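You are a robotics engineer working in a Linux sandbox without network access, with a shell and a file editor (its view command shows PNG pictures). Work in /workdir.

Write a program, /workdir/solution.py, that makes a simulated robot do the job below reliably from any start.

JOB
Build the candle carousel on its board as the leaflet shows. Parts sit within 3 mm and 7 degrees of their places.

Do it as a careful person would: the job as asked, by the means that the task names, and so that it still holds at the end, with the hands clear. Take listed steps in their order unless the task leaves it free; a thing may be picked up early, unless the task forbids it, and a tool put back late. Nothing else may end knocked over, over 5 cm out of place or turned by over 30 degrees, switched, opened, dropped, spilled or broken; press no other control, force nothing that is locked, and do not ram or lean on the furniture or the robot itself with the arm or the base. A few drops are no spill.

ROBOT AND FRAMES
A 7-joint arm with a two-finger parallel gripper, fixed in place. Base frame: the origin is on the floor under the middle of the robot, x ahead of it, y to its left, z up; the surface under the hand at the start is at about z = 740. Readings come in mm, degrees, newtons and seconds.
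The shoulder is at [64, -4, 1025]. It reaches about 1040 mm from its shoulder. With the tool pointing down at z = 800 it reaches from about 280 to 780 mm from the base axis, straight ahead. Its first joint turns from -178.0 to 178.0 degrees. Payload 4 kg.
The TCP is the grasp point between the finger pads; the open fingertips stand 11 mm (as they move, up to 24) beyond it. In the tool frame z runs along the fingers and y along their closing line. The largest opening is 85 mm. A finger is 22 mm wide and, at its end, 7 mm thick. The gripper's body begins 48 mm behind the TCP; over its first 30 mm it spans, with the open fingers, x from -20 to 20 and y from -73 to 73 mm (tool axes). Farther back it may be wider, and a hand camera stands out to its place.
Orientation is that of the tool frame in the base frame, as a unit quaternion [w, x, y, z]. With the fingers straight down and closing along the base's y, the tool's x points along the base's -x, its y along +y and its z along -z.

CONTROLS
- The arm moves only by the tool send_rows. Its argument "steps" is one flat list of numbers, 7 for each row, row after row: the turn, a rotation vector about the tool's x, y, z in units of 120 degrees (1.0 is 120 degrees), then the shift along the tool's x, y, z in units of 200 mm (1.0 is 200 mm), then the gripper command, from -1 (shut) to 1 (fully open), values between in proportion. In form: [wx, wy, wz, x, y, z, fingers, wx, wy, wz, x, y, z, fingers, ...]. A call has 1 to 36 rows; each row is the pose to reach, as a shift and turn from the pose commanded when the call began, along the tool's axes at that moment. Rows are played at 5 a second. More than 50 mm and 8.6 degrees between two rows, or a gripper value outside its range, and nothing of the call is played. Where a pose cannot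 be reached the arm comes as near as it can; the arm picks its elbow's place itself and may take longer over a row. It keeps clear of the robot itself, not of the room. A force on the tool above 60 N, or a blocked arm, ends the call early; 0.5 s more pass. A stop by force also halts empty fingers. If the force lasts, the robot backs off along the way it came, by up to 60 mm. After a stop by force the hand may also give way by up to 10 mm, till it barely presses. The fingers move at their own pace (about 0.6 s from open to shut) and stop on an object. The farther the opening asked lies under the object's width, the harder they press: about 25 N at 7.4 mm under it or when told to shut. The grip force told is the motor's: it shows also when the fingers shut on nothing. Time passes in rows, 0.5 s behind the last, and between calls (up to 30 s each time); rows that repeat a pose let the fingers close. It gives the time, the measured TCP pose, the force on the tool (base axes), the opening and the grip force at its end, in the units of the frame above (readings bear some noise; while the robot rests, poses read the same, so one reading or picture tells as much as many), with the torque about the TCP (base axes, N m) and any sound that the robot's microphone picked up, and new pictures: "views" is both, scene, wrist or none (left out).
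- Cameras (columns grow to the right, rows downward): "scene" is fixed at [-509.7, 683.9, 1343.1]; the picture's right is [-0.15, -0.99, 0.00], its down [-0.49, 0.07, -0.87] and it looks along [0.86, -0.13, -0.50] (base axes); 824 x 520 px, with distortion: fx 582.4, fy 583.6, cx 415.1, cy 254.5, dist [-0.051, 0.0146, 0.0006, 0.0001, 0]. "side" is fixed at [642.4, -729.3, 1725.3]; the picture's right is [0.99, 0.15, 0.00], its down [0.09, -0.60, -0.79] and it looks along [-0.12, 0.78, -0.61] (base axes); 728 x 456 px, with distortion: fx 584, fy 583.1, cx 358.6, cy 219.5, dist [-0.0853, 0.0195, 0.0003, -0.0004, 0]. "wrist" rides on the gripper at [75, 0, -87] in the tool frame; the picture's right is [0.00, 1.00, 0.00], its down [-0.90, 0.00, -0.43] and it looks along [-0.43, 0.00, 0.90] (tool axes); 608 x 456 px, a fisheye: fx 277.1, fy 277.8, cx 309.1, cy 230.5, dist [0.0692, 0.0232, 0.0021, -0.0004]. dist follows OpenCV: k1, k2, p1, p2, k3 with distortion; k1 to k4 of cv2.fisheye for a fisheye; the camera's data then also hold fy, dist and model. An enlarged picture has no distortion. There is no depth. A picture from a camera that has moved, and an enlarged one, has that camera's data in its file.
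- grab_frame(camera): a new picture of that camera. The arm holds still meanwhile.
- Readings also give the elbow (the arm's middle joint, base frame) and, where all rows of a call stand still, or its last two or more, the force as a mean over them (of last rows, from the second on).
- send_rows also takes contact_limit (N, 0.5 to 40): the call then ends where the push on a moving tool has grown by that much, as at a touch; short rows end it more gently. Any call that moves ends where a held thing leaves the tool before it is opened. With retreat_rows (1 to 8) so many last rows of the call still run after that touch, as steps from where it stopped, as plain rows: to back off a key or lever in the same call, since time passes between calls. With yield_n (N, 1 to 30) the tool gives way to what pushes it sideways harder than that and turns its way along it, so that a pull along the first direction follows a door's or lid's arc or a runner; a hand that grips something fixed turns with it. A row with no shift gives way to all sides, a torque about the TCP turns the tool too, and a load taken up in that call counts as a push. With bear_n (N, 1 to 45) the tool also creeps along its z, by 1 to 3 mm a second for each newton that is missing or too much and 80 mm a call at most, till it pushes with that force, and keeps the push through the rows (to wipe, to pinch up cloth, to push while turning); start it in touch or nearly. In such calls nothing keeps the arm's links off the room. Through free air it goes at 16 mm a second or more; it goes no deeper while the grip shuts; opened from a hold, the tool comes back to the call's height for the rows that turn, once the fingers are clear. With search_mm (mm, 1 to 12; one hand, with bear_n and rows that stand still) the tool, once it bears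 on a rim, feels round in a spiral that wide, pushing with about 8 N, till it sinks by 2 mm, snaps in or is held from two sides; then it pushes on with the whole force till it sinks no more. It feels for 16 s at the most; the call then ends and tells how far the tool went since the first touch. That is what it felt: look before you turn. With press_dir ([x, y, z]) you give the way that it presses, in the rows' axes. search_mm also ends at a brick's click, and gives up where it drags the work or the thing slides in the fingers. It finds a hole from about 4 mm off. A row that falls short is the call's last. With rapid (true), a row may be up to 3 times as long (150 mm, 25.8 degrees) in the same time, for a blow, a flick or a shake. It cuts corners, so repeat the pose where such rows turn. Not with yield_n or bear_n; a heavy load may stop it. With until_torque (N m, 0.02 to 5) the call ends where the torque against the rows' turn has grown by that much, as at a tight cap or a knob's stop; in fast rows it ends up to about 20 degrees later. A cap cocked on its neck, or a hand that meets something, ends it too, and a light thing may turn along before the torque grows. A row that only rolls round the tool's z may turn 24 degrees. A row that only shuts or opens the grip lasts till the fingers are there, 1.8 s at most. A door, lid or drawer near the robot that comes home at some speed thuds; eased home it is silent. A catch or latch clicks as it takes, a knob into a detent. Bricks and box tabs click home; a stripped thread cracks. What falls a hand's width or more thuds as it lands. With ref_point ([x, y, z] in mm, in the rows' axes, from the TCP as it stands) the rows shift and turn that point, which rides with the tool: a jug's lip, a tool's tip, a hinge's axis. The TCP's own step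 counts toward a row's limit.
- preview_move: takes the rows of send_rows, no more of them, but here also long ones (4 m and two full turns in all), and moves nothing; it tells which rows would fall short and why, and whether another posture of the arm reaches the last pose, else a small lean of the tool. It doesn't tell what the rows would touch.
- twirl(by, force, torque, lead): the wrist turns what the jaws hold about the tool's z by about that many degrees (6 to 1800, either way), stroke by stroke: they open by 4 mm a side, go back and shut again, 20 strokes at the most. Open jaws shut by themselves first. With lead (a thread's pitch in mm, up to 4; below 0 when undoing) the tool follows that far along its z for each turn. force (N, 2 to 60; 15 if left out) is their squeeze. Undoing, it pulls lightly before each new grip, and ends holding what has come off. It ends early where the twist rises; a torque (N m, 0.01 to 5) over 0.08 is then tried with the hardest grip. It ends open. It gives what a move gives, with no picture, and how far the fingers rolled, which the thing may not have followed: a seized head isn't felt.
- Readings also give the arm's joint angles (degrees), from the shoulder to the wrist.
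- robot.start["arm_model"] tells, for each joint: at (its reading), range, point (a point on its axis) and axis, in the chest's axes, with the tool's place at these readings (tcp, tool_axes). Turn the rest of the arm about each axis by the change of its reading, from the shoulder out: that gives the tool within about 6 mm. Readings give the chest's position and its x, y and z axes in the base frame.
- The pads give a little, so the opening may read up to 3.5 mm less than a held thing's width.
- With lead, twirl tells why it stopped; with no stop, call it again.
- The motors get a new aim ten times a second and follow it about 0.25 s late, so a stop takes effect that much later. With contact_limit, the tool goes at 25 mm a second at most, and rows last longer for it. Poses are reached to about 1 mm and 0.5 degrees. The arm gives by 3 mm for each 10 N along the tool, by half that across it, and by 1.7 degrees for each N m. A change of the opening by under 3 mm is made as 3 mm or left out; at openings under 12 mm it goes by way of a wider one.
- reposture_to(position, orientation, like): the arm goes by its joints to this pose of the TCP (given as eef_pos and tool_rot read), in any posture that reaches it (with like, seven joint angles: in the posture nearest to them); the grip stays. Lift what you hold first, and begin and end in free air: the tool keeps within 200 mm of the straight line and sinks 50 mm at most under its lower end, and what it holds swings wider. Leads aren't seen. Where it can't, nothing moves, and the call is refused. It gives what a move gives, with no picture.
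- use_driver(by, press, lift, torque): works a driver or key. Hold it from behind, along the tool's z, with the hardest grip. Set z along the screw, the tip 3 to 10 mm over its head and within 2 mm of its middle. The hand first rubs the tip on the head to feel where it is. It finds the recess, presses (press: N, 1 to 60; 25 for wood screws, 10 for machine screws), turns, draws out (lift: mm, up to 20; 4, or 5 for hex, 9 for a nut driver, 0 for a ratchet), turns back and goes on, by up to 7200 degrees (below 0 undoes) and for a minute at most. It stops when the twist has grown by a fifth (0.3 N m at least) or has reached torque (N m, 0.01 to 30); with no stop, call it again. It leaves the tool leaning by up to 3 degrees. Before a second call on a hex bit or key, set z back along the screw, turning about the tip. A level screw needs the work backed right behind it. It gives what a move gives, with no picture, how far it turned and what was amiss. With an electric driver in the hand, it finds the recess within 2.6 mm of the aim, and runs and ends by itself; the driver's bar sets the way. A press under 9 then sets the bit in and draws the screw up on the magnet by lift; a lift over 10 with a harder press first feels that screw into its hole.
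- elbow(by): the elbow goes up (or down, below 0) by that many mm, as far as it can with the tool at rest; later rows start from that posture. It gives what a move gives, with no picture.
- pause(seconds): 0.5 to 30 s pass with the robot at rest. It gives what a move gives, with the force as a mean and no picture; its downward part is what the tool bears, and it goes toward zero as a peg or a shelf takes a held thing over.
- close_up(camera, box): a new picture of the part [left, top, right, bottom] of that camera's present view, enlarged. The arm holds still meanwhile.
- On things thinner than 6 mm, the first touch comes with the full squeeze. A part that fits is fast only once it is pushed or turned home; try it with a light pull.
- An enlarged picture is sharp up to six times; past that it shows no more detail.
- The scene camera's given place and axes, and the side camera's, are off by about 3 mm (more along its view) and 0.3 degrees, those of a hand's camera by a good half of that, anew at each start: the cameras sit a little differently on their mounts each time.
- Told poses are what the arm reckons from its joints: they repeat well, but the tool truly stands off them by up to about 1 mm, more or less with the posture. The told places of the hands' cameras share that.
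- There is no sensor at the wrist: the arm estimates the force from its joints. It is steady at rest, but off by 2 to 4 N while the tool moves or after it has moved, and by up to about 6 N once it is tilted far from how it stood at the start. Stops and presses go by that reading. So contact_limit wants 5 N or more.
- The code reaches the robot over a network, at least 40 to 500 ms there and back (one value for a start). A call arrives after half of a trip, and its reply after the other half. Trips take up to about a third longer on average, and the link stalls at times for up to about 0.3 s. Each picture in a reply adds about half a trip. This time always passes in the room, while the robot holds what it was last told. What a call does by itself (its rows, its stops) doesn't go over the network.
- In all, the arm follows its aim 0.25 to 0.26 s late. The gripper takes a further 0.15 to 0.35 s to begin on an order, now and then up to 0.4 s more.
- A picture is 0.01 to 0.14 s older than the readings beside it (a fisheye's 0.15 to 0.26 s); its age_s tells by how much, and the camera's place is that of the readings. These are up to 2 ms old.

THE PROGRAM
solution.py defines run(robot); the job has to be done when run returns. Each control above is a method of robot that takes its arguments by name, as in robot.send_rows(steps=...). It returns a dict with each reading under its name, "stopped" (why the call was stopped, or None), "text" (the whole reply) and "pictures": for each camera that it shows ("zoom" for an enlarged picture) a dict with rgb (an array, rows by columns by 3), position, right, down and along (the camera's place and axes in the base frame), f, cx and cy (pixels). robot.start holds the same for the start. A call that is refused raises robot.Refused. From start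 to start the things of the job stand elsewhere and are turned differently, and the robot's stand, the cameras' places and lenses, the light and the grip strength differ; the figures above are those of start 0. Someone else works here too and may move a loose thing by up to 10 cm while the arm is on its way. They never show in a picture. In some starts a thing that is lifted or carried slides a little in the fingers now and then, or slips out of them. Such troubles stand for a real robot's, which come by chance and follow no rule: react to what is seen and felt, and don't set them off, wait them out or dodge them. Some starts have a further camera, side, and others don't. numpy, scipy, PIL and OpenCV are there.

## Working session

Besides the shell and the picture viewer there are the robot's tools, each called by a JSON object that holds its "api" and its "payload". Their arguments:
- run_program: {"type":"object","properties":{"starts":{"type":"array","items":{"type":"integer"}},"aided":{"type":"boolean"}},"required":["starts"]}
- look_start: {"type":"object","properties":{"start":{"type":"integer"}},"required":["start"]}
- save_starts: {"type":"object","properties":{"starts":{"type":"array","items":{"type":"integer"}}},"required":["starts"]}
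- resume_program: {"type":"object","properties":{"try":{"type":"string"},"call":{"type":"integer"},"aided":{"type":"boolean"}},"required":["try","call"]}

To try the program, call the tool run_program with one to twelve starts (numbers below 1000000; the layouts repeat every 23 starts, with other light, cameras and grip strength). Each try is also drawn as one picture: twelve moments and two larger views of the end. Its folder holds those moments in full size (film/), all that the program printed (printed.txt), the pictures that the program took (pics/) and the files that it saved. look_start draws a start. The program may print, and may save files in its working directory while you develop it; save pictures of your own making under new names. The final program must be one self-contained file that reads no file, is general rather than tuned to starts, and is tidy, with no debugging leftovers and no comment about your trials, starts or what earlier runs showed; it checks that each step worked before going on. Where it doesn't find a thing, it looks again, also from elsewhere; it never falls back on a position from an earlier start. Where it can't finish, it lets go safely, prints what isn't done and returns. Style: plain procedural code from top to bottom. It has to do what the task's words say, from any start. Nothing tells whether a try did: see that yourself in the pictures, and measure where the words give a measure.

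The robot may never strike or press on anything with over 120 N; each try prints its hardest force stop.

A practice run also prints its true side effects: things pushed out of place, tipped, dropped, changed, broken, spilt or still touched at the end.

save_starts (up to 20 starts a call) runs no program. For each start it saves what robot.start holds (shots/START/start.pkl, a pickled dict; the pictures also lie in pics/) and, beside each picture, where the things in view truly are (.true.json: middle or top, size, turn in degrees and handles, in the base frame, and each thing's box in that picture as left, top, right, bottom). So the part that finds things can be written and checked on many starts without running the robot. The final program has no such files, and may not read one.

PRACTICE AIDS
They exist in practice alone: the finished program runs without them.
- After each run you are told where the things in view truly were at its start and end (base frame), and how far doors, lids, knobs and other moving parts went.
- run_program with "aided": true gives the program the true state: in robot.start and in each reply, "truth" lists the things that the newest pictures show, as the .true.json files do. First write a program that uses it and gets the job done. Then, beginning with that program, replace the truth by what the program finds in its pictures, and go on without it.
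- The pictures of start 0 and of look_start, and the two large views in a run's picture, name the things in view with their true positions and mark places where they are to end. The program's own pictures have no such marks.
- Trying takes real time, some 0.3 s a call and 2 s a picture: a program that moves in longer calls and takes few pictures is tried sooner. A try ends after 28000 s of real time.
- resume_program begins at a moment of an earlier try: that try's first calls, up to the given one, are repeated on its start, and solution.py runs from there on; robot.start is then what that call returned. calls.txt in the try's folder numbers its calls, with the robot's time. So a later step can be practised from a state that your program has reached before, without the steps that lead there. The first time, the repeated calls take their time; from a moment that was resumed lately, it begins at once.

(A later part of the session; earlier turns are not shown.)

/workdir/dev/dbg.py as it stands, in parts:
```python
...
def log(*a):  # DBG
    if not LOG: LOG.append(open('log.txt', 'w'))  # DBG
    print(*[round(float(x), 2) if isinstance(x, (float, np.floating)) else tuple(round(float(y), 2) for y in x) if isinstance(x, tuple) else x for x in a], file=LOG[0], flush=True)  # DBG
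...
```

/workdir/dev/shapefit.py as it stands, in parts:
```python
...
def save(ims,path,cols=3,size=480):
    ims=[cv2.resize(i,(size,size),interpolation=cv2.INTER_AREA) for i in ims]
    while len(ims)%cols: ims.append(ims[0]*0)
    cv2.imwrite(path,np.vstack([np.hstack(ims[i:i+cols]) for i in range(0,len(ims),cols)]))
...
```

View /workdir/v/s.png

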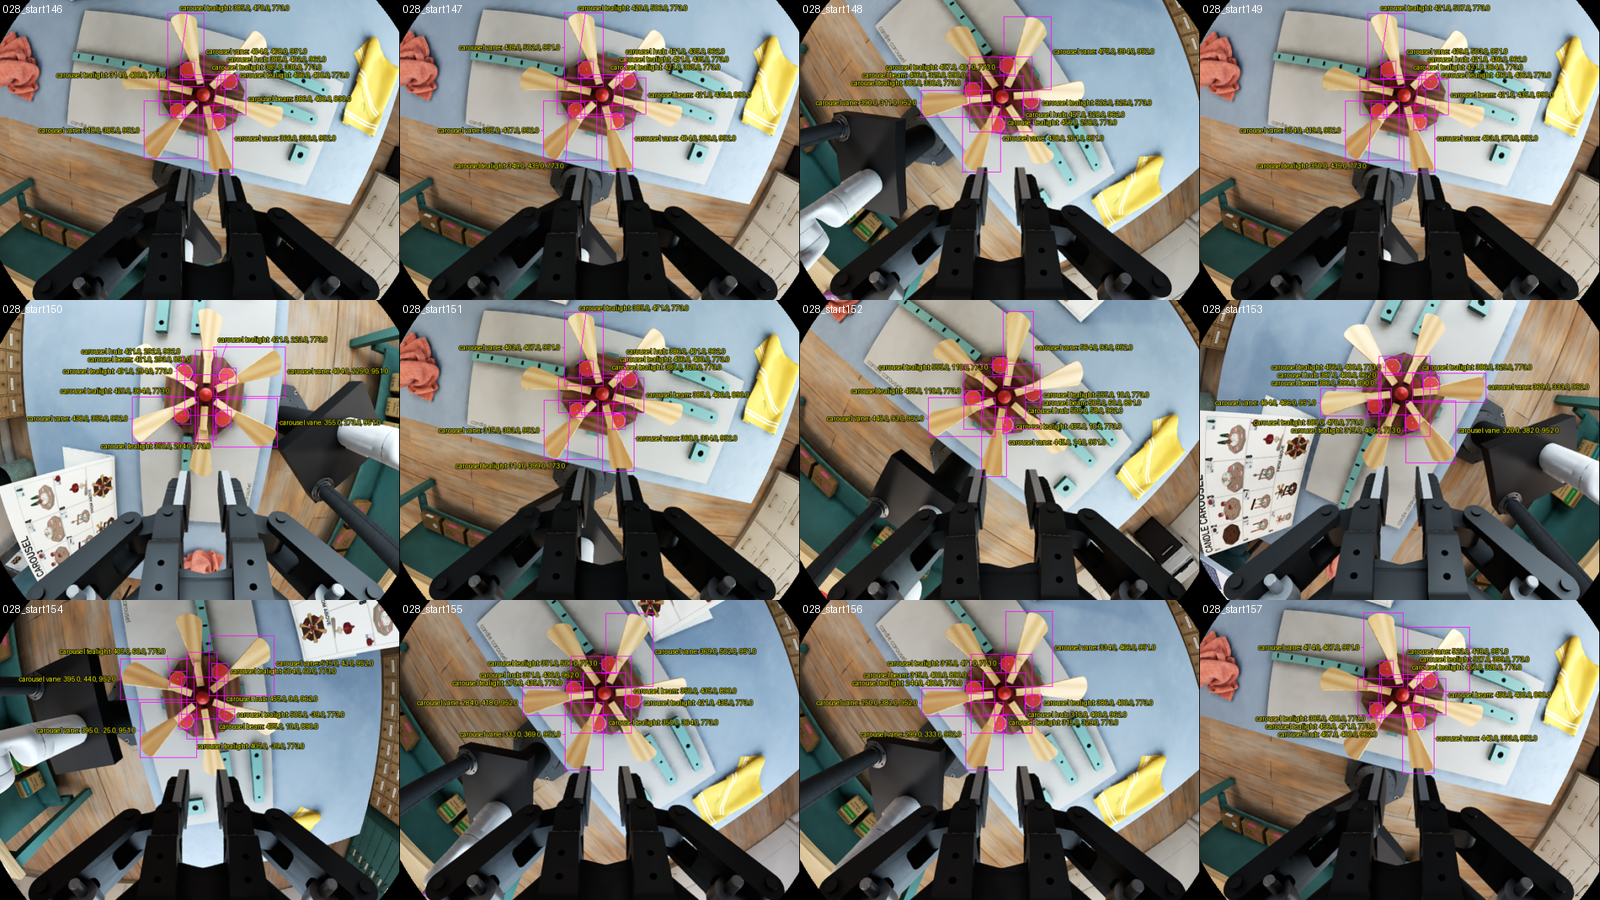

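```bash
cd /workdir && grep -l "near the robot" runs/*/log.txt; grep -h "near the robot" runs/*/log.txt | cut -c1-200 | head -30; cat src/e_arm.py
```

```text
runs/027_start1075/log.txt
runs/028_start156/log.txt
reading 3.2 [-47.5 457.7 992.5] [0.5, 0.6, -2.8] 85.2 0.0 [94.9, 25.2, -12.3, 84.9, 5.5, 70.5, 69.0] stopped in row 3: the arm was blocked (arm near the robot's body); the commanded pose is now the me
reading 1124.1 [ 181.29  407.   1083.4 ] [0.5, -1.6, 1.5] 19.9 0.0 [93.4, 24.2, -1.8, 78.5, 30.5, 94.6, 33.7] stopped in row 22: the arm was blocked (arm near the robot's body); the commanded pose is 


# ---------------------------------------------------------------- the arm

def learn_arm():
    """Link lengths, from the arm's model with all joints turned back to zero."""
    start = S["robot"].start
    model = start["arm_model"]
    points = np.array(model["point"] + [model["tcp"]], float) + start["chest position"]
    for k in range(6, -1, -1):
        R = spin(unit(model["axis"][k]) * -np.radians(model["at"][k]))
        points[k + 1:] = (points[k + 1:] - points[k]) @ R.T + points[k]
    heights = points[:, 2]
    S["arm"] = dict(shoulder=np.array([*points[0, :2], heights[1]]), side=points[5, 1] - points[0, 1],
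                    upper=heights[3] - heights[1], fore=heights[5] - heights[3], hand=heights[7] - heights[5])


def joints_for(T):
    """Joint angles of the elbow-up posture for one tool pose or many; stretched out where the arm is too short."""
    arm = S["arm"]
    upper, fore = arm["upper"], arm["fore"]
    x, y, z = (T[..., :3, 3] - arm["hand"] * T[..., :3, 2] - arm["shoulder"]).T
    out = np.sqrt(np.maximum(x * x + y * y - arm["side"] ** 2, 1.0))
    q4 = np.arccos(np.clip((out * out + z * z - upper ** 2 - fore ** 2) / (2 * upper * fore), -1, 1))
    q1 = np.arctan2(y, x) - np.arctan2(arm["side"], out)
    q2 = np.arctan2(out, z) - np.arctan2(fore * np.sin(q4), upper + fore * np.cos(q4))
    c1, s1, c2, s2 = np.cos(q1), np.sin(q1), np.cos(q2 + q4), np.sin(q2 + q4)
    forearm = np.array([[c1 * c2, s1 * c2, -s2], [-s1, c1, 0 * c1], [c1 * s2, s1 * s2, c2]])
    M = np.einsum("ij...,...jk->ik...", forearm, T[..., :3, :3])
    q5, q6 = -np.arctan2(M[1, 2], M[0, 2]), np.arccos(np.clip(M[2, 2], -1, 1))
    return np.degrees([q1, q2, 0 * q1, q4, q5, q6, -np.arctan2(-M[2, 1], M[2, 0])])


def tool_for(q):
    arm = S["arm"]
    return (shift(*arm["shoulder"]) @ turn("z", q[0]) @ shift(0, arm["side"], 0) @ turn("y", q[1])
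            @ shift(0, 0, arm["upper"]) @ turn("y", q[3]) @ shift(0, 0, arm["fore"]) @ turn("z", -q[4])
            @ turn("y", q[5]) @ turn("z", 180 - q[6]) @ shift(0, 0, arm["hand"]))


def ease(T):
    """How many degrees the nearest joint has left to its working limit at a tool pose."""
    q = joints_for(T)
    return np.min([98 + 0.6 * q[1] - abs(q[0]), q[3] - 14, 141 - q[3], 105 - abs(q[4]), q[5] - 14, 113 - q[5],
                   166 - abs(q[6])], axis=0)


def take_reading(reply):
    w, x, y, z = reply["tool_rot"]
    S["reading"] = reply
    S["tool"] = pose(Rotation.from_quat([x, y, z, w]).as_matrix(), S["offset"] + reply["eef_pos"])
    log("reading", reply["time"], S["tool"][:3, 3], reply["wrist_force"], reply["opening"], reply["grasp_force"], reply["joint angles"], reply["stopped"], [l for l in reply["text"].split("\n") if l.split(":")[0] not in QUIET])  # DBG
    return reply


def rows_for(start, poses):
    rows = []
    for T in poses:
        step = inverse(start) @ T
        rows += [*np.degrees(rotvec(step[:3, :3])) / 120, *step[:3, 3] / 200, S["width"] / 42.5 - 1]
    return [float(v) for v in rows]


def play(poses, **options):
    """Sends tool poses as rows, in as many calls as needed. False when a call was cut short."""
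    while poses:
        count = 1
        while count < min(36, len(poses)) and apart(S["aim"], poses[count])[1] < 160:
            count += 1
        now, poses = poses[:count], poses[count:]
        extra = {k: v for k, v in options.items() if k != "views" or not poses}
        reply = take_reading(S["robot"].send_rows(steps=rows_for(S["aim"], now), **extra))
        distance, degrees = apart(S["tool"], now[-1])
        log("   aim error", (S["tool"][:3, 3] - now[-1][:3, 3]).round(1), round(degrees, 2), len(now), extra)  # DBG
        if reply["stopped"] or distance > 12 or degrees > 4:
            line = [between(a, b, s) for a, b in zip([S["aim"]] + now, now) for s in np.linspace(0, 1, 11)]
            S["aim"] = min(line, key=lambda T: np.dot(apart(T, S["tool"]), (1, 2)))
            if np.dot(apart(S["aim"], S["tool"]), (1, 2)) > 9:
                S["aim"] = S["tool"]
            return False
        S["aim"] = now[-1]
    return True


def paced(poses, speed, rate=8.0):
    """Rows along a path of poses, at most speed (mm) and rate (degrees) apart, eased at both ends."""
    gaps = [apart(a, b) for a, b in zip(poses, poses[1:])]
    clock = np.r_[0, np.cumsum([max(d / speed, a / rate) + 1e-9 for d, a in gaps])]
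    count = int(np.ceil(clock[-1]))
    steps = np.ones(count) if count < 3 else np.r_[0.5, np.ones(count - 1), 0.5]
    rows = []
    for t in np.cumsum(steps) / steps.sum() * clock[-1]:
        k = min(np.searchsorted(clock, t), len(gaps))
        rows.append(between(poses[k - 1], poses[k], (t - clock[k - 1]) / (clock[k] - clock[k - 1])))
    return rows


def move(T, speed=40.0, rest=0, **options):
    """A straight move, then so many rows at rest."""
    return play(paced([S["aim"], T], speed) + [T] * rest, **options)


def set_fingers(width, rest=2):
    S["width"] = float(np.clip(width, 0, 85))
    play([S["aim"]] * rest)


def aim_for(T):
    """The aim that brings the tool to a near pose, allowing for how it stands off its aim now."""
    return T @ inverse(S["tool"]) @ S["aim"]


def sweep(A, B):
    """Tool poses from A to B with all joints turning evenly."""
    a, b = joints_for(A), joints_for(B)
    if apart(A, S["aim"])[1] < 20:
        a[6] = S["reading"]["joint angles"][6] + wrap(a[6] - S["reading"]["joint angles"][6])
    count = int(max(np.abs(b - a).max() / 10, apart(A, B)[0] / 30)) + 2
    return [A] + [tool_for(a + (b - a) * k / count) for k in range(1, count)] + [B]


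def raise_elbow(**options):
    """The arm lets its elbow wander: this brings it back up. False where the shoulder has turned over."""
    if np.abs(joints_for(S["tool"]) - S["reading"]["joint angles"])[[0, 2]].max() > 20:
        take_reading(S["robot"].elbow(by=200))
        play([S["aim"]] * 2, **options)
    return abs(S["reading"]["joint angles"][2]) < 60


def turn_shoulder_back(high):
    """Goes to a pose high over everything and changes to the elbow-up posture there."""
    log("TURN SHOULDER", S["tool"][:3, 3], high[:3, 3])  # DBG
    move(high, 25, rest=1)
    take_reading(S["robot"].reposture_to(position=S["reading"]["eef_pos"], orientation=S["reading"]["tool_rot"],
                                         like=[float(q) for q in joints_for(S["tool"])]))
    S["aim"] = S["tool"]
```

```bash
cd /workdir && cat > dev/t_joints.py <<'EOF'
import re,glob,numpy as np
from PIL import Image, ImageDraw
pts=[];stops=[]
for f in sorted(glob.glob('runs/*/log.txt')):
    for l in open(f):
        if l.startswith('reading'):
            m=re.findall(r'\[([^\[\]]*)\]',l)
            try: q=[float(v) for v in m[2].split(',')]
            except Exception: continue
            if len(q)!=7: continue
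            pts.append(q)
            if 'blocked' in l: stops.append((f,q,l.split('] stopped')[1][:90] if '] stopped' in l else l[-100:]))
pts=np.array(pts);print(len(pts))
for s in stops: print(s)
im=Image.new('RGB',(1200,700),'white');d=ImageDraw.Draw(im)
def P(q): return 600+q[0]*4,500-q[1]*5
for a in range(-140,141,20): d.line([P((a,-40)),P((a,100))],fill=(220,220,220));d.text(P((a,-36)),str(a),fill='black')
for a in range(-40,101,20): d.line([P((-150,a)),P((150,a))],fill=(220,220,220));d.text(P((-148,a)),str(a),fill='black')
for q in pts: x,y=P(q); d.ellipse([x-1,y-1,x+1,y+1],fill='blue')
for f,q,t in stops: x,y=P(q); d.ellipse([x-4,y-4,x+4,y+4],fill='red' if 'body' in t else 'orange')
d.line([P((98+0.6*-40,-40)),P((98+.6*90,90))],fill='green')
im.save('v/s.png')
EOF
python dev/t_joints.py; grep -n "near the robot" -B6 -A10 runs/027_start1075/log.txt | cut -c1-260
```

```text
46979
('runs/027_start1075/log.txt', [94.9, 25.2, -12.3, 84.9, 5.5, 70.5, 69.0], " in row 3: the arm was blocked (arm near the robot's body); the commanded pose is now the ")
('runs/028_start156/log.txt', [93.4, 24.2, -1.8, 78.5, 30.5, 94.6, 33.7], " in row 22: the arm was blocked (arm near the robot's body); the commanded pose is now the")
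1-reading 0.0 [-47.7 457.6 992.6] [0.0, 0.0, 0.0] 85.2 0.0 [94.7, 25.2, -12.6, 84.9, 5.7, 70.5, 71.9] None []
2:reading 3.2 [-47.5 457.7 992.5] [0.5, 0.6, -2.8] 85.2 0.0 [94.9, 25.2, -12.3, 84.9, 5.5, 70.5, 69.0] stopped in row 3: the arm was blocked (arm near the robot's body); the commanded pose is now the measured one ['stops so far: 1', "stopped in row 3: the arm 
3-   aim error [ 0.2  0.1 -0.1] 147.02 22 {}
4-   try base [308. 433. 761.] 0.39 
5-   try base [308. 439. 761.] 0.47 0.57
6-   try base [308. 439. 761.] 0.33 
7-   try base [309. 438. 761.] 0.37 
8-   try base [308. 428. 761.] 0.27 
9-   try base [308. 433. 761.] 0.28 
10-reading 5.9 [150.1 435.4 992.1] [-0.5, 0.5, -2.8] 85.2 0.0 [75.4, 21.4, -3.8, 90.1, 1.4, 68.6, 76.0] None ['stops so far: 1']
11-   aim error [-0.1  0.5 -0.5] 0.42 8 {}
12-   try base [354. 435. 761.] 0.8 0.75
```

View /workdir/v/s.png

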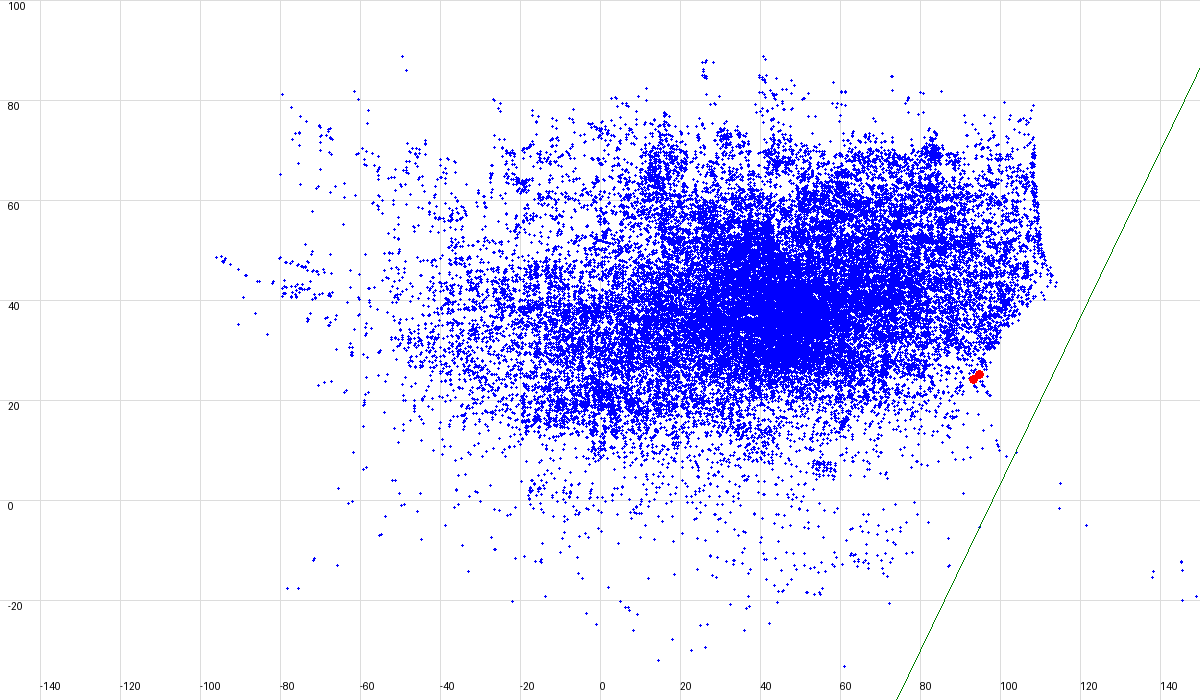

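```bash
cd /workdir && python build.py final /tmp/f.py && awk 'length>120 {print FNR": "length": "$0}' /tmp/f.py; wc /tmp/f.py; python dev/unused.py /tmp/f.py; grep -n "def carry_inward" -A22 src/h_act.py
```

```text
2333 lines
279: 124:         if heights.argmin() == 0 and all(angle(up, twin[:3, :3] @ other) > 12 for other in found for twin in kind["twins"]):
363: 121:              holds=[patch(9.8, Y_AXIS, x=(-1, 17), z=(1, 11)), patch(12, UP, x=(10, 27), y=(-4, 4), z=(6, 6), cost=0.5)],
364: 122:              number=6, sink=14, firm=np.array([14, 0, 6]), ups=[(0.1, -0.97, 0.2), (-0.13, -0.64, 0.76), (0, 0.3, -0.95)])
462: 121:             * np.clip((saturation / least - 0.6) / 0.4, 0, 1) * np.clip((saturation * value / chroma - 0.6) / 0.4, 0, 1))
534: 122:         x = np.linalg.solve(J.T @ (J * weight[:, None]) + np.diag(stiffness), J.T @ (weight * offsets) + stiffness * pull)
762: 121:     return dict(kind=kind, T=T, score=share * min(filled(kind, T, views, things) / 0.8, 1), seat=None, tries=0, misses=0)
1214: 121:         leave = take and best_stand(kind, grips[i], ends, extra, near, rise, PLACE_TILT, bound - own[i] - take[0], rough)
1231: 121:     spots = np.stack(np.meshgrid(np.arange(-350, 351, 14.0), np.arange(-140, 141, 14.0), [BOARD_TOP]), -1).reshape(-1, 3)
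1302: 123:             T = shift(*top) @ turn("z", bearing) @ turn("y", 180 - tilt) @ shift(-edge, 0, -tip_reach(0)) @ turn("z", roll)
1505: 123:     count, labels, stats, _ = cv2.connectedComponentsWithStats(cv2.morphologyEx(covered, cv2.MORPH_OPEN, np.ones((5, 11))))
1540: 121:         areas = [(allowed, B[2, 3] + BOARD_TOP)] + [(around(B[:3, 3], 130), B[2, 3] + z) for z in np.arange(10, top, 40)]
1833: 121:     """Whether a part at this pose is in the seat, no higher over its place than depth. What the posts carry may lean."""
1930: 127:             if min(room_at(between(S["aim"], T, share), load, near) for share in (0.5, 1)) > 10 and has_way_out(T, load, near):
1967: 123:     near, grip = obstacles(others(S["held"]), *[T[:3, 3] for T, _ in targets]), dict(G=inverse(S["grip"]), width=S["hold"])
2102: 125:     return wrap(heading(wanted["T"][:3, 0]) - heading(thing["T"][:3, 0])), (middle_of(wanted) - middle_of(thing)) * [1, 1, 0]
2187: 123:     near = sorted((cKDTree(cloud_of(t)).query(middle_of(thing))[0], k, t) for k, t in enumerate(loose()) if t is not thing)
  2333  15269 115075 /tmp/f.py
204:def carry_inward():
205-    """Brings a part that was lifted near the table's edge in over the board, before it is raised any higher."""
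206-    short = -100 - on_board(apply(S["tool"] @ S["grip"], S["held"]["kind"]["shape"]["middle"]))[1]
207-    if short > 40:
208-        near, load = with_unseen(obstacles(others(S["held"]), S["aim"][:3, 3])), present_load()
209-        shifts = [S["board"][:3, :3] @ (aside, share * short, rise)
210-                  for rise in (0, 12, 25) for share in (1, 0.6) for aside in (0, -35, 35)]
211-        for T in straight_moves(S["aim"], shifts, load, near):
212-            if min(room_at(between(S["aim"], T, share), load, near) for share in (0.5, 1)) > 10 and has_way_out(T, load, near):
213-                log("INWARD", S["held"]["kind"]["name"], on_board(S["aim"][:3, 3]), on_board(T[:3, 3]))  # DBG
214-                move(T, 20, rest=1)
215-                check_hold()
216-                return
217-        log("NOT INWARD", S["held"]["kind"]["name"], on_board(S["aim"][:3, 3]))  # DBG
218-
219-
220-def pick(thing, plan, views):
221-    """Takes the part as planned and lifts it clear."""
222-    S["grip"] = grasp(thing, plan, views)
223-    S["held"], S["hold"], S["came from"], thing["kind"]["lifted"] = thing, plan["width"], thing["T"], True
224-    if not move(moved(S["aim"], 30 * UP), 6, rest=2):
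225-        check_hold()
226-        raise Trouble(f"the {thing['kind']['name']} could not be lifted")
```

```bash
cd /workdir && cat src/h_act.py | sed -n 1,420p
```

```text
# ---------------------------------------------------------------- the seats

def list_seats():
    """The places of the parts in the leaflet's order, each relative to the part that carries it.
    pins: the seats whose parts can't be taken out while this one is filled."""
    seats = []

    def add(name, on, T, pins=()):
        seats.append(dict(kind=S["kinds"][name], on=on, T=T, pins=[on, *pins], thing=None, goes=0, trims=0))
        return seats[-1]
    for x, y in ((50, 50), (-50, 50), (-50, -50), (50, -50)):
        add("tealight", None, shift(x, y, -6))
    turntable = add("turntable", None, shift(0, 0, -10) @ turn("z", 30))
    for a in (0, 120, 240):
        add("tree", turntable, turn("z", a) @ shift(30.8, 0, 17))
    beam = add("beam", None, shift(0, 0, 115), [add("post", None, shift(x, 0, -13)) for x in (66, -66)])
    hub = add("hub", add("spindle", beam, shift(0, 0, -97), [turntable]), shift(0, 0, 148))
    for a in (0, 180, 60, 240, 120, 300):
        add("vane", hub, turn("z", a) @ shift(21, 0, 16))
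    return seats


def drawn_at(seat):
    """The part's pose as the leaflet shows it."""
    return (drawn_at(seat["on"]) if seat["on"] else S["base"]["T"]) @ seat["T"]


def carrier(seat):
    return seat["on"]["thing"] if seat["on"] else S["base"]


def goal_of(seat):
    """The part's pose on its carrier as that really stands."""
    if carrier(seat) is None:
        return drawn_at(seat)
    T = carrier(seat)["T"] @ seat["T"]
    if seat["kind"]["name"] == "hub":
        T = alike(S["kinds"]["spindle"], T, drawn_at(seat))
    return T


def alike(kind, T, wanted):
    """Of the poses that look the same as T, the one nearest to the wanted."""
    if not kind["count"]:
        return T @ turn("z", heading((inverse(T) @ wanted)[:3, 0]))
    return min(T @ likenesses(kind), key=lambda A: apart(A, wanted)[1])


def riders_of(thing):
    return [seat["thing"] for seat in S["seats"] if seat["thing"] and carrier(seat) is thing]


def stand_at(thing, T):
    """Notes a new pose of a built-in part, and of all that it carries."""
    for rider in riders_of(thing):
        stand_at(rider, T @ inverse(thing["T"]) @ rider["T"])
    thing["T"] = T


def built_in(*but):
    return [t for t in others(*but) if t["seat"] or t is S["held"]]


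def measure_turn(thing, views, but):
    """Fits how the turntable or the hub is turned, going by its holes and by the parts that stand in them."""
    kind, T = thing["kind"], thing["T"]
    seats = [s for s in S["seats"] if carrier(s) is thing and s is not but]
    riders = [s for s in seats if s["thing"]]
    cover = built_in(thing, *[s["thing"] for s in riders])
    whole = dict(shape=mounted(kind["shape"], [(s["kind"]["shape"], s["T"]) for s in riders]))

    def turned(T):
        return fit(whole, T, views, cover, 4.0, (0.2, 0.2, 0.1, 0.1, 0.1, 5), 0.2, 700, about=T[:3, 3])
    T, share = turned(T if riders else turned_to_marks(kind, T, views, cover))
    if riders and (share < 0.4 or (len(views) > 2 and but is None)):
        span = 180 if len(views) > 1 else 24
        best = max((turned(T @ turn("z", a)) for a in range(-span, span + 1, 12)), key=lambda result: result[1])
        log("   scanned", share, best[1], heading((inverse(T) @ best[0])[:3, 0]))  # DBG
        T, share = best if best[1] > share + 0.06 else (T, share)
    log("   turn share", share, "by", heading((inverse(thing["T"]) @ T)[:3, 0]))  # DBG
    degrees = heading((inverse(thing["T"]) @ T)[:3, 0])
    if share > (0.3 if abs(degrees) < 1.5 else 0.5):
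        stand_at(thing, thing["T"] @ turn("z", degrees))


def measure_built(thing, views, but=None):
    """Fits a part that carries others, since it may have turned or shifted; the part in the seat
    named last is not relied on. Gives the share of the outline that fits."""
    kind, before = thing["kind"], thing["T"]
    give = np.array({"base": (1, 1, 0.3, 0.01, 0.01, 1), "spindle": (1, 1, 0.3, 0.6, 0.6, 0.1),
                     "beam": (1, 1, 0.3, 0.1, 0.1, 1)}.get(kind["name"], (1, 1, 0.2, 0.5, 0.5, 0.01)))
    T, share = fit(kind, before, views, built_in(thing), 3.0, give, 0.1, 260)
    if share < 0.55:
        T, share = max((T, share), fit(kind, before, views, built_in(thing), 10.0, give * [5, 5, 1, 1, 1, 3], 0.1, 260),
                       key=lambda result: result[1])
    if kind["count"] > 2 and share > 0.25:
        stand_at(thing, T)
        measure_turn(thing, views, but)
        T, share = fit(kind, thing["T"], views, built_in(thing), 1.5, give, 0.1, 400)
    log("built", kind["name"], "share", share, "moved", T[:3, 3] - before[:3, 3], np.degrees(rotvec(T[:3, :3] @ before[:3, :3].T)), "yaw", heading((inverse(S["board"]) @ T)[:3, 0]), "at", on_board(T[:3, 3]), "tilt", angle(T[:3, 2], UP))  # DBG
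    keep("built", views, built_in(thing) + [dict(kind=kind, T=T, score=share)])  # DBG
    stand_at(thing, T if share > 0.4 else before)
    return share


def stands_in(seat, T, depth=3.0):
    """Whether a part at this pose is in the seat, no higher over its place than depth. What the posts carry may lean."""
    kind = seat["kind"]
    goal, point = alike(kind, goal_of(seat), T), kind["shape"]["middle"] * (kind["name"] != "vane")
    off, sway = apply(T, point) - apply(goal, point), 12 if kind["name"] in ("beam", "spindle", "hub") else 4
    log("   stands", off, "tilt", angle(T[:3, 2], goal[:3, 2]))  # DBG
    return np.hypot(*off[:2]) < sway and -3 < off[2] < depth and angle(T[:3, 2], goal[:3, 2]) < 6.5


def seen_seated(seat, views):
    """Fits the part in its seat. Gives its pose, and a word for what the views show:
    right, wrong, gone or unclear."""
    kind, thing = seat["kind"], seat["thing"]
    if seat["on"] and seat["on"]["kind"]["count"] > 2:
        measure_built(carrier(seat), views, seat)
    if kind["count"] > 2:
        measure_built(thing, views, seat)
    T, share = fit(kind, thing["T"], views, others(thing), 4.0, (2, 2, 2, 4, 4, 4), 0.4)
    painted = filled(kind, T, views, others(thing))
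    log("seated", kind["name"], "share", share, "painted", painted, "yaw", heading((inverse(drawn_at(seat)) @ T)[:3, 0]))  # DBG
    keep("seated", views, others(thing) + [dict(kind=kind, T=T, score=share)])  # DBG
    if share * min(painted / 0.7, 1) > 0.5:
        return T, "right" if stands_in(seat, T) else "wrong"
    return T, "gone" if painted < 0.3 or (painted < 0.55 and share < 0.45) else "unclear"


def check_seat(seat, views):
    """Looks at a part in its seat, from more sides while in doubt; frees the seat where it is not in."""
    thing, kind, close = seat["thing"], seat["kind"], views * (len(views) == 1)
    points = cloud_of(thing)
    T, word = seen_seated(seat, views)
    if any(s["thing"] and any(pinned is seat for pinned in s["pins"]) for s in S["seats"]):
        return True
    while word != "right" and len(close) < 3:
        travel(viewpoint(points, 160 + kind["shape"]["radius"], [camera(v)[:3, 3] for v in close], thing, 40.0))
        close.append(close_view(points, 16))
        T, word = seen_seated(seat, close)
    if word == "unclear":
        found = max((judged(kind, A, close, others(thing), 10.0) for A in [T] + rivals(thing, close)),
                    key=lambda t: t["score"])
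        if found["score"] > 0.7 and gap(kind, found["T"], thing["T"]) > 8:
            T, word = found["T"], "wrong"
    if word in ("wrong", "gone"):
        seat["thing"] = None
        thing.update(seat=None, T=T, score=0.6)
    if word == "gone":
        lose(thing)
    return seat["thing"] is not None


# ---------------------------------------------------------------- taking and setting down

HOME = 2.0  # a part that stands no higher than this over its place is in


def let_go(width):
    """Opens the fingers and draws them back."""
    thing = S["held"]
    if thing:
        thing["T"], S["held"] = S["tool"] @ S["grip"], None
    set_fingers(width, 3)
    move(S["aim"] @ shift(0, 0, -BACK), 10, rest=2)


def grasp(thing, plan, views):
    """Shuts the fingers on the part as planned, after a last look. Gives the part's pose in the tool's frame."""
    kind, width = thing["kind"], plan["width"]
    held_at = inverse(thing["T"]) @ plan["tool"]
    log("plan", kind["name"], plan["cost"], plan["parts"], "spare", plan["spare"], "tilts", angle(plan["tool"][:3, 2], -UP), angle(plan["place"][:3, 2], -UP), "tcp in part", plan["G"][:3, 3])  # DBG
    S["width"] = width + plan["spare"]
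    S["shunned"].append(plan["tool"])
    thing["misses"] += 1
    travel(plan["tool"] @ shift(0, 0, -BACK))
    view = close_view(cloud_of(thing), 14)
    painted = filled(kind, thing["T"], [view], others(thing))
    T, share = fit(kind, thing["T"], views + [view], others(thing), 2.5)
    T, share = fit(kind, T, [view], others(thing), 1.5, (0.5, 0.5, 0.3, 0.3, 0.3, 0.5), 0.1)
    log("last look", kind["name"], "painted", painted, "share", share, "moved", gap(kind, thing["T"], T))  # DBG
    keep("last", [view], others(thing) + [dict(kind=kind, T=T, score=share)])  # DBG
    if share < 0.4 or (painted < 0.5 and share < 0.7):
        raise Trouble(f"the {kind['name']} is not seen where it was")
    stand_at(thing, T)
    start, there = S["aim"], T @ held_at
    move(aim_for(there @ shift(0, 0, 8 - BACK)), 8, rest=1)
    if not move(aim_for(there), 5, rest=1, contact_limit=10) and apart(S["tool"], there)[0] > 2.0:
        move(start, 8)
        raise Trouble(f"the hand met something at the {kind['name']}")
    set_fingers(width - kind.get("squeeze", width), 3)
    if hand_empty() or not -4.0 < S["reading"]["opening"] - width < 3.0:
        let_go(width + plan["spare"] + 4)
        raise Trouble(f"the fingers missed the {kind['name']}")
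    S["shunned"].pop()
    thing["misses"] = 0
    return moved(inverse(plan["G"]), (inverse(S["tool"]) @ there)[:3, 3] * [1, 0, 1])


def carry_inward():
    """Brings a part that was lifted near the table's edge in over the board, before it is raised any higher."""
    short = -100 - on_board(apply(S["tool"] @ S["grip"], S["held"]["kind"]["shape"]["middle"]))[1]
    if short > 40:
        near, load = with_unseen(obstacles(others(S["held"]), S["aim"][:3, 3])), present_load()
        shifts = [S["board"][:3, :3] @ (aside, share * short, rise)
                  for rise in (0, 12, 25) for share in (1, 0.6) for aside in (0, -35, 35)]
        for T in straight_moves(S["aim"], shifts, load, near):
            if min(room_at(between(S["aim"], T, share), load, near) for share in (0.5, 1)) > 10 and has_way_out(T, load, near):
                log("INWARD", S["held"]["kind"]["name"], on_board(S["aim"][:3, 3]), on_board(T[:3, 3]))  # DBG
                move(T, 20, rest=1)
                check_hold()
                return
        log("NOT INWARD", S["held"]["kind"]["name"], on_board(S["aim"][:3, 3]))  # DBG


def pick(thing, plan, views):
    """Takes the part as planned and lifts it clear."""
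    S["grip"] = grasp(thing, plan, views)
    S["held"], S["hold"], S["came from"], thing["kind"]["lifted"] = thing, plan["width"], thing["T"], True
    if not move(moved(S["aim"], 30 * UP), 6, rest=2):
        check_hold()
        raise Trouble(f"the {thing['kind']['name']} could not be lifted")
    measure_held()
    carry_inward()


def drag(thing):
    """Draws a part that the fingers can't get round a little way toward open ground."""
    plan, thing["misses"] = plan_drag(thing), 0
    if plan is None:
        raise Trouble(f"the hand can't get at the {thing['kind']['name']}")
    T, way = plan
    log("drag", thing["kind"]["name"], on_board(T[:3, 3]), way @ S["board"][:3, :3], "tilt", angle(T[:3, 2], -UP))  # DBG
    S["width"] = 0.0
    travel(moved(T, 20 * UP))
    move(aim_for(moved(T, 5 * UP)), 5, rest=1)
    move(moved(S["aim"], -8 * UP), 1.5, rest=1, contact_limit=6)
    move(moved(S["aim"], (S["tool"][2, 3] - S["aim"][2, 3] - 1.5) * UP), 2, rest=1)
    move(moved(S["aim"], way), 3, rest=1, contact_limit=20)
    move(moved(S["aim"], 22 * UP), 5, rest=1)
    S["unsure"] |= bool(np.hypot(*on_board(cloud_of(thing))[:, :2].T).min() < 90)
    thing["T"] = moved(thing["T"], 0.6 * way)


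def place_for(targets, rise):
    """The best of the targets for the part as it is held: the part's pose and the spare opening."""
    poses, extra = spread_out(S["held"]["kind"], targets)
    near, grip = obstacles(others(S["held"]), *[T[:3, 3] for T, _ in targets]), dict(G=inverse(S["grip"]), width=S["hold"])
    stand = best_stand(S["held"]["kind"], grip, poses, extra, near, rise, PLACE_TILT + 8)
    return stand and (poses[stand[1]], stand[2])


def tool_with(T, height=0.0):
    """The tool pose that puts the held part so high over the pose T."""
    return moved(T, height * UP) @ inverse(S["grip"])


def height_over(T):
    return (S["tool"] @ S["grip"])[2, 3] - T[2, 3]


def line_up(T, heights):
    """Goes down in steps, each of which trims the held part's place over the pose T."""
    for k, height in enumerate(heights):
        tool = tool_with(T, height)
        move(between(moved(S["aim"], (tool - S["tool"])[2, 3] * UP), aim_for(tool), 0.6 if k else 1.0), 4, rest=2)
        log("   lined up", (S["tool"] @ S["grip"])[:2, 3] - T[:2, 3])  # DBG


def lower(T, height, speed, limit):
    """Goes straight down till the held part stands that high over T or meets something."""
    free = move(moved(S["aim"], (height - height_over(T)) * UP), speed, rest=1, contact_limit=limit)
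    check_hold()
    return free


def lay_down(targets):
    """Lays the held part down at one of the targets."""
    place = place_for(targets, 30.0) if targets else None
    if not place:
        return False
    T, spare = place
    travel(tool_with(T, 25))
    measure_held()
    line_up(T, [20])
    if not (lower(T, 5, 4, 9.0) and lower(T, -0.5, 1.5, 6.0)) and height_over(T) > 4:
        S["blocked"].append(apply(T, S["held"]["kind"]["cloud"]))
        move(moved(S["aim"], 30 * UP), 8, rest=1)
        raise Trouble(f"something lies where the {S['held']['kind']['name']} was to be laid")
    log("laid", S["held"]["kind"]["name"], height_over(T))  # DBG
    let_go(S["hold"] + spare)
    return True


def lookout(hover, thing):
    """The tool pose near hover from which the camera sees the thing best, past the hand and the part in it."""
    points = cloud_of(thing)
    points = points[points[:, 2] > points[:, 2].max() - 55]
    points = points[::len(points) // 150 + 1]
    near, load = obstacles(others(S["held"]), hover[:3, 3]), present_load()
    least = min(room_at(hover, load, near) - 1, 8.0)

    def shown(T):
        view = dict(S["lens"], told=T @ S["eye"], tool=T, opening=S["hold"])
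        return in_sight(view, points, [dict(S["held"], T=T @ S["grip"])]).mean()
    if shown(hover) > 0.32:
        return hover
    asides = [moved(hover, 42 * turn("z", a)[:3, 0] + 8 * UP) for a in range(0, 360, 30)]
    asides = [T for T in asides
              if ease(T) > 0 and all(room_at(between(hover, T, s), load, near) > least for s in (0.4, 0.7, 1))]
    log("   lookout", shown(hover), [round(shown(T), 2) for T in asides])  # DBG
    return max([hover] + asides, key=lambda T: shown(T) + 0.12 * (T is hover))


def hover_over(seat):
    """Brings the held part over its seat and measures both. Gives the part's goal and the spare opening."""
    kind = seat["kind"]
    height = kind["sink"] + {"tree": 36.0, "vane": 24.0}.get(kind["name"], 15.0)
    for _ in range(4):
        place = place_for([(goal_of(seat), 0.0)], height)
        if not place:
            raise Trouble(f"no room to set the {kind['name']} in as it is held")
        planned, spare = place
        hover, grip = tool_with(planned, height), S["grip"]
        aside = lookout(hover, carrier(seat))
        travel(aside)
        check_hold()
        S["held"]["T"] = S["tool"] @ S["grip"]
        if measure_built(carrier(seat), [close_view(cloud_of(carrier(seat)), 16)]) < 0.4:
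            S["unsure"] = True
        if aside is not hover:
            move(hover, 12, rest=2)
        if not measure_held():
            travel(moved(hover, 50 * UP + 50 * unit((hover[:3, 3] - S["board"][:3, 3] + 1) * [1, 1, 0])))
            if not measure_held():
                raise Trouble(f"the {kind['name']} sits badly in the fingers")
            continue
        goal = alike(kind, goal_of(seat), planned)
        if gap(kind, goal, planned) < 8 and gap(kind, grip, S["grip"]) < 12:
            return alike(kind, goal, S["tool"] @ S["grip"]), spare
    raise Trouble(f"the {kind['name']} could not be lined up with its seat")


def press_in(seat, goal, aside, limit):
    """Lowers the held part into its seat, so far aside of it (along and across the hand).
    Gives how far it stays short, and lifts it again where it isn't home."""
    sink, across = seat["kind"]["sink"], unit(S["tool"][:3, 1] * [1, 1, 0])
    goal = moved(goal, aside[0] * np.cross(across, UP) + aside[1] * across)
    line_up(goal, [sink + 10, sink + 6, sink + 3])
    if sink < 50 or (lower(goal, sink - 8, 1.5, limit) and lower(goal, 30, 5, limit)):
        lower(goal, -2, 1.5, limit)
    short = height_over(goal)
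    log("insert", seat["kind"]["name"], aside, "height", height_over(goal), "force", S["reading"]["wrist_force"], "side", ((S["tool"] @ S["grip"])[:2, 3] - goal[:2, 3]))  # DBG
    if short > HOME:
        move(moved(S["aim"], (sink + 15 - short) * UP), 5, rest=2)
    return short


def insert(seat):
    """Sets the held part into its seat, lets go of it and checks it."""
    thing, kind = S["held"], seat["kind"]
    short, grips = np.inf, []
    for aside in ((0, 0), (0, 0), (0, 0), (1.5, 0), (-1.5, 0), (0, 1.5), (0, -1.5)):
        goal, spare = hover_over(seat)
        grips.append(S["grip"])
        if len(grips) > 2 and angle(grips[0][:3, 2], S["grip"][:3, 2]) > 8:
            raise Trouble(f"the {kind['name']} has turned in the fingers")
        short = press_in(seat, goal, aside, 15.0 if short < 0.3 * kind["sink"] else 8.0)
        if short <= HOME:
            break
    else:
        raise Trouble(f"the {kind['name']} does not go into its seat")
    let_go(S["hold"] + spare)
    thing["seat"], seat["thing"] = seat, thing
    thing["T"] = alike(kind, goal_of(seat), drawn_at(seat))
    points = np.vstack([cloud_of(t) for t in [thing] + [carrier(seat)] * (kind["name"] in ("tree", "vane"))])
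    if not check_seat(seat, [close_view(points, 16)]):
        S["unsure"] = True
        raise Trouble(f"the {kind['name']} does not sit right")
    S["unsure"] |= all(s["thing"] for s in S["seats"])


def off_true(seat):
    """By what turn about its axis and by what shift the turntable or the hub would come to the leaflet's pose."""
    thing = seat["thing"]
    wanted = dict(thing, T=alike(seat["kind"], drawn_at(seat), thing["T"]))
    return wrap(heading(wanted["T"][:3, 0]) - heading(thing["T"][:3, 0])), (middle_of(wanted) - middle_of(thing)) * [1, 1, 0]


def stands_crooked(seat):
    """Whether the turntable or the hub stands so far off that it, or the parts in it, may miss their places.
    The turntable is judged more strictly while no post is in the hand's way."""
    degrees, by = off_true(seat)
    if seat["kind"]["name"] == "hub":
        allowed = np.clip((2.8 - np.linalg.norm(by)) / 1.2, 0.6, 2.0)
    else:
        allowed = 2.2 if len(free_seats(S["kinds"]["post"])) == 2 else 3.5
    return abs(degrees) > allowed or np.linalg.norm(by) > 2.4


def crooked():
    """The seats of the turntable and, once all vanes balance it, the hub, where these need setting straight."""
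    names = ["turntable"] + ["hub"] * all(s["thing"] for s in S["seats"])
    return [s for s in S["seats"] if s["thing"] and s["kind"]["name"] in names and s["trims"] < 7 and stands_crooked(s)]


def measure_lean(seat):
    """Measures the hub against the base in one view from straight above, where a lean shows best. Gives the view."""
    hub = seat["thing"]
    stand_at(hub, moved(hub["T"], (drawn_at(seat) - hub["T"])[2, 3] * UP))
    travel(viewpoint(cloud_of(hub), 230, lean=-25.0))
    view = close_view(cloud_of(S["base"]))
    for thing in (S["base"], hub):
        measure_built(thing, [view])
    log("LEAN", off_true(seat)[1], off_true(seat)[0], "from", on_board(camera(view)[:3, 3]))  # DBG
    return view
```

```bash
cd /workdir && cat dev/ed.py; for n in 279 363 364 462 534 762 1214 1231 1302 1505 1540 1833 1930 1967 2102 2187; do echo "--- $n"; sed -n "$((n-2)),$((n+2))p" /tmp/f.py; done
```

```text
def sub(p,a,b,n=1):
    p='/workdir/src/'+p+'.py' if '/' not in p else p
    s=open(p).read(); assert s.count(a)>=1,(p,a); assert n==0 or s.count(a)==n,('count',s.count(a),a); open(p,'w').write(s.replace(a,b))
def redo(p,name,text):
    import re
    p='/workdir/src/'+p+'.py'; s=open(p).read()
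    m=re.search(r'^def '+name+r'\(.*?(?=^\S|\Z)',s,re.S|re.M); m=re.search(r'^def '+name+r'\(.*?(?=\n\n\n|\n\Z)',s,re.S|re.M); assert m,name
    open(p,'w').write(s[:m.start()]+text.strip('\n')+s[m.end():])
--- 279
            near = np.array([turn("y", a)[:3, :3] @ up for a in (-5, 5)])
        heights = -(unit(np.vstack([up, near])) @ corners.T).min(1)
        if heights.argmin() == 0 and all(angle(up, twin[:3, :3] @ other) > 12 for other in found for twin in kind["twins"]):
            found.append(up)
    return [pose(swing(up, UP)) for up in found]
--- 363
    peg = np.vstack([block(-4.5, 4.5, -2.3, 2.3, -13, 0), block(-3.8, 3.8, -1.6, 1.6, -14, -13)])
    describe("vane", WOOD, [(WOOD, block(-5, 28, -4.9, 4.9, 0, 12)), (WOOD, peg), (WOOD, blade)], weight=(38, 0, 5),
             holds=[patch(9.8, Y_AXIS, x=(-1, 17), z=(1, 11)), patch(12, UP, x=(10, 27), y=(-4, 4), z=(6, 6), cost=0.5)],
             number=6, sink=14, firm=np.array([14, 0, 6]), ups=[(0.1, -0.97, 0.2), (-0.13, -0.64, 0.76), (0, 0.3, -0.95)])

--- 364
    describe("vane", WOOD, [(WOOD, block(-5, 28, -4.9, 4.9, 0, 12)), (WOOD, peg), (WOOD, blade)], weight=(38, 0, 5),
             holds=[patch(9.8, Y_AXIS, x=(-1, 17), z=(1, 11)), patch(12, UP, x=(10, 27), y=(-4, 4), z=(6, 6), cost=0.5)],
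             number=6, sink=14, firm=np.array([14, 0, 6]), ups=[(0.1, -0.97, 0.2), (-0.13, -0.64, 0.76), (0, 0.3, -0.95)])


--- 462
    hue = hue - drift * (saturation - 0.6)
    like = (np.clip(np.minimum(hue - low, high - hue) / fade + 1, 0, 1)
            * np.clip((saturation / least - 0.6) / 0.4, 0, 1) * np.clip((saturation * value / chroma - 0.6) / 0.4, 0, 1))
    like = np.where(paint == METAL, np.clip((0.35 - saturation) / 0.15, 0, 1), like)
    return np.where(paint == WHITE, np.clip((value * (1 - 1.5 * saturation) - 0.75) / 0.65, 0, 1), like)
--- 534
    for soft in (2.0, 1.4, 1.0, 1.0, 1.0):
        weight = trust / (1 + ((offsets - J @ x) / (soft * scale)) ** 2) ** 2
        x = np.linalg.solve(J.T @ (J * weight[:, None]) + np.diag(stiffness), J.T @ (weight * offsets) + stiffness * pull)
    return x

--- 762
    if kind["count"] > 2 and share > 0.3:
        T, share = fit(kind, turned_to_marks(kind, T, views, things), views, things, 3.0, most=90)
    return dict(kind=kind, T=T, score=share * min(filled(kind, T, views, things) / 0.8, 1), seat=None, tries=0, misses=0)


--- 1214
            near = obstacles(things, middle_of(thing), thing["T"][:3, 3], *[T[:3, 3] for T, _ in targets])
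        take = best_stand(kind, grips[i], starts, surcharge, near, 30.0, PICK_TILT, bound - own[i] - leaving[i], rough)
        leave = take and best_stand(kind, grips[i], ends, extra, near, rise, PLACE_TILT, bound - own[i] - take[0], rough)
        if leave:
            bound = own[i] + take[0] + leave[0]
--- 1231
    kind, B = thing["kind"], S["board"]
    taken = cKDTree(on_board(np.vstack([cloud_of(t)[::3] for t in others(thing)] + S["blocked"][-2:]))[:, :2])
    spots = np.stack(np.meshgrid(np.arange(-350, 351, 14.0), np.arange(-140, 141, 14.0), [BOARD_TOP]), -1).reshape(-1, 3)
    bother = (np.abs(np.linalg.norm((apply(B, spots) - S["arm"]["shoulder"])[:, :2], axis=1) - 500) / 8
              + np.linalg.norm(spots - on_board(middle_of(thing)), axis=1) / 40
--- 1302
        for tilt, bearing, roll in itertools.product((0, 20, 35, 50), range(0, 360, 30), (0, 90, 180, 270)):
            edge = (7 if roll % 180 else 11) * (tilt > 0)
            T = shift(*top) @ turn("z", bearing) @ turn("y", 180 - tilt) @ shift(-edge, 0, -tip_reach(0)) @ turn("z", roll)
            for way in ways[:4] if (tilt or not bearing % 60) and ease(T) > 3 and room_at(T, load, near) > 2.5 else []:
                path = [moved(T, share * way + dz * UP) for share in (0, 0.5, 1) for dz in (0, 20)]
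--- 1505
        blue[seen] = np.maximum(blue[seen], read_map(view, BLUE, project(view, points[seen])))
    covered = np.uint8((blue >= 0) & (blue < 0.8)).reshape(grid.shape[:2])
    count, labels, stats, _ = cv2.connectedComponentsWithStats(cv2.morphologyEx(covered, cv2.MORPH_OPEN, np.ones((5, 11))))
    paper = labels == max(range(1, count), key=lambda k: stats[k, cv2.CC_STAT_WIDTH], default=-1)
    edge = grid[paper.argmax(0), np.arange(paper.shape[1])][paper.any(0)]
--- 1540
        B = S["board"]
        top = max([0] + [on_board(cloud_of(t))[:, 2].max() for t in S["things"] if t["seat"] and on_top])
        areas = [(allowed, B[2, 3] + BOARD_TOP)] + [(around(B[:3, 3], 130), B[2, 3] + z) for z in np.arange(10, top, 40)]
        found = detect(kind, views, S["things"], areas, ground, guesses, any_way)
        found = sorted((dict(t, score=t["score"] - doubt(t, views)) for t in found), key=lambda t: -t["score"])
--- 1833

def stands_in(seat, T, depth=3.0):
    """Whether a part at this pose is in the seat, no higher over its place than depth. What the posts carry may lean."""
    kind = seat["kind"]
    goal, point = alike(kind, goal_of(seat), T), kind["shape"]["middle"] * (kind["name"] != "vane")
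--- 1930
                  for rise in (0, 12, 25) for share in (1, 0.6) for aside in (0, -35, 35)]
        for T in straight_moves(S["aim"], shifts, load, near):
            if min(room_at(between(S["aim"], T, share), load, near) for share in (0.5, 1)) > 10 and has_way_out(T, load, near):
                move(T, 20, rest=1)
                check_hold()
--- 1967
    """The best of the targets for the part as it is held: the part's pose and the spare opening."""
    poses, extra = spread_out(S["held"]["kind"], targets)
    near, grip = obstacles(others(S["held"]), *[T[:3, 3] for T, _ in targets]), dict(G=inverse(S["grip"]), width=S["hold"])
    stand = best_stand(S["held"]["kind"], grip, poses, extra, near, rise, PLACE_TILT + 8)
    return stand and (poses[stand[1]], stand[2])
--- 2102
    thing = seat["thing"]
    wanted = dict(thing, T=alike(seat["kind"], drawn_at(seat), thing["T"]))
    return wrap(heading(wanted["T"][:3, 0]) - heading(thing["T"][:3, 0])), (middle_of(wanted) - middle_of(thing)) * [1, 1, 0]


--- 2187
def make_room(thing):
    """Clears away a neighbour of a part that the hand can't get at, or else draws the part itself aside."""
    near = sorted((cKDTree(cloud_of(t)).query(middle_of(thing))[0], k, t) for k, t in enumerate(loose()) if t is not thing)
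    near = [t for distance, _, t in near if distance < 130] * (not can_take(thing, others(thing)))
    near = [t for t in near if can_take(thing, others(thing, t))] or near * can_take(thing, others(thing, *near))
```

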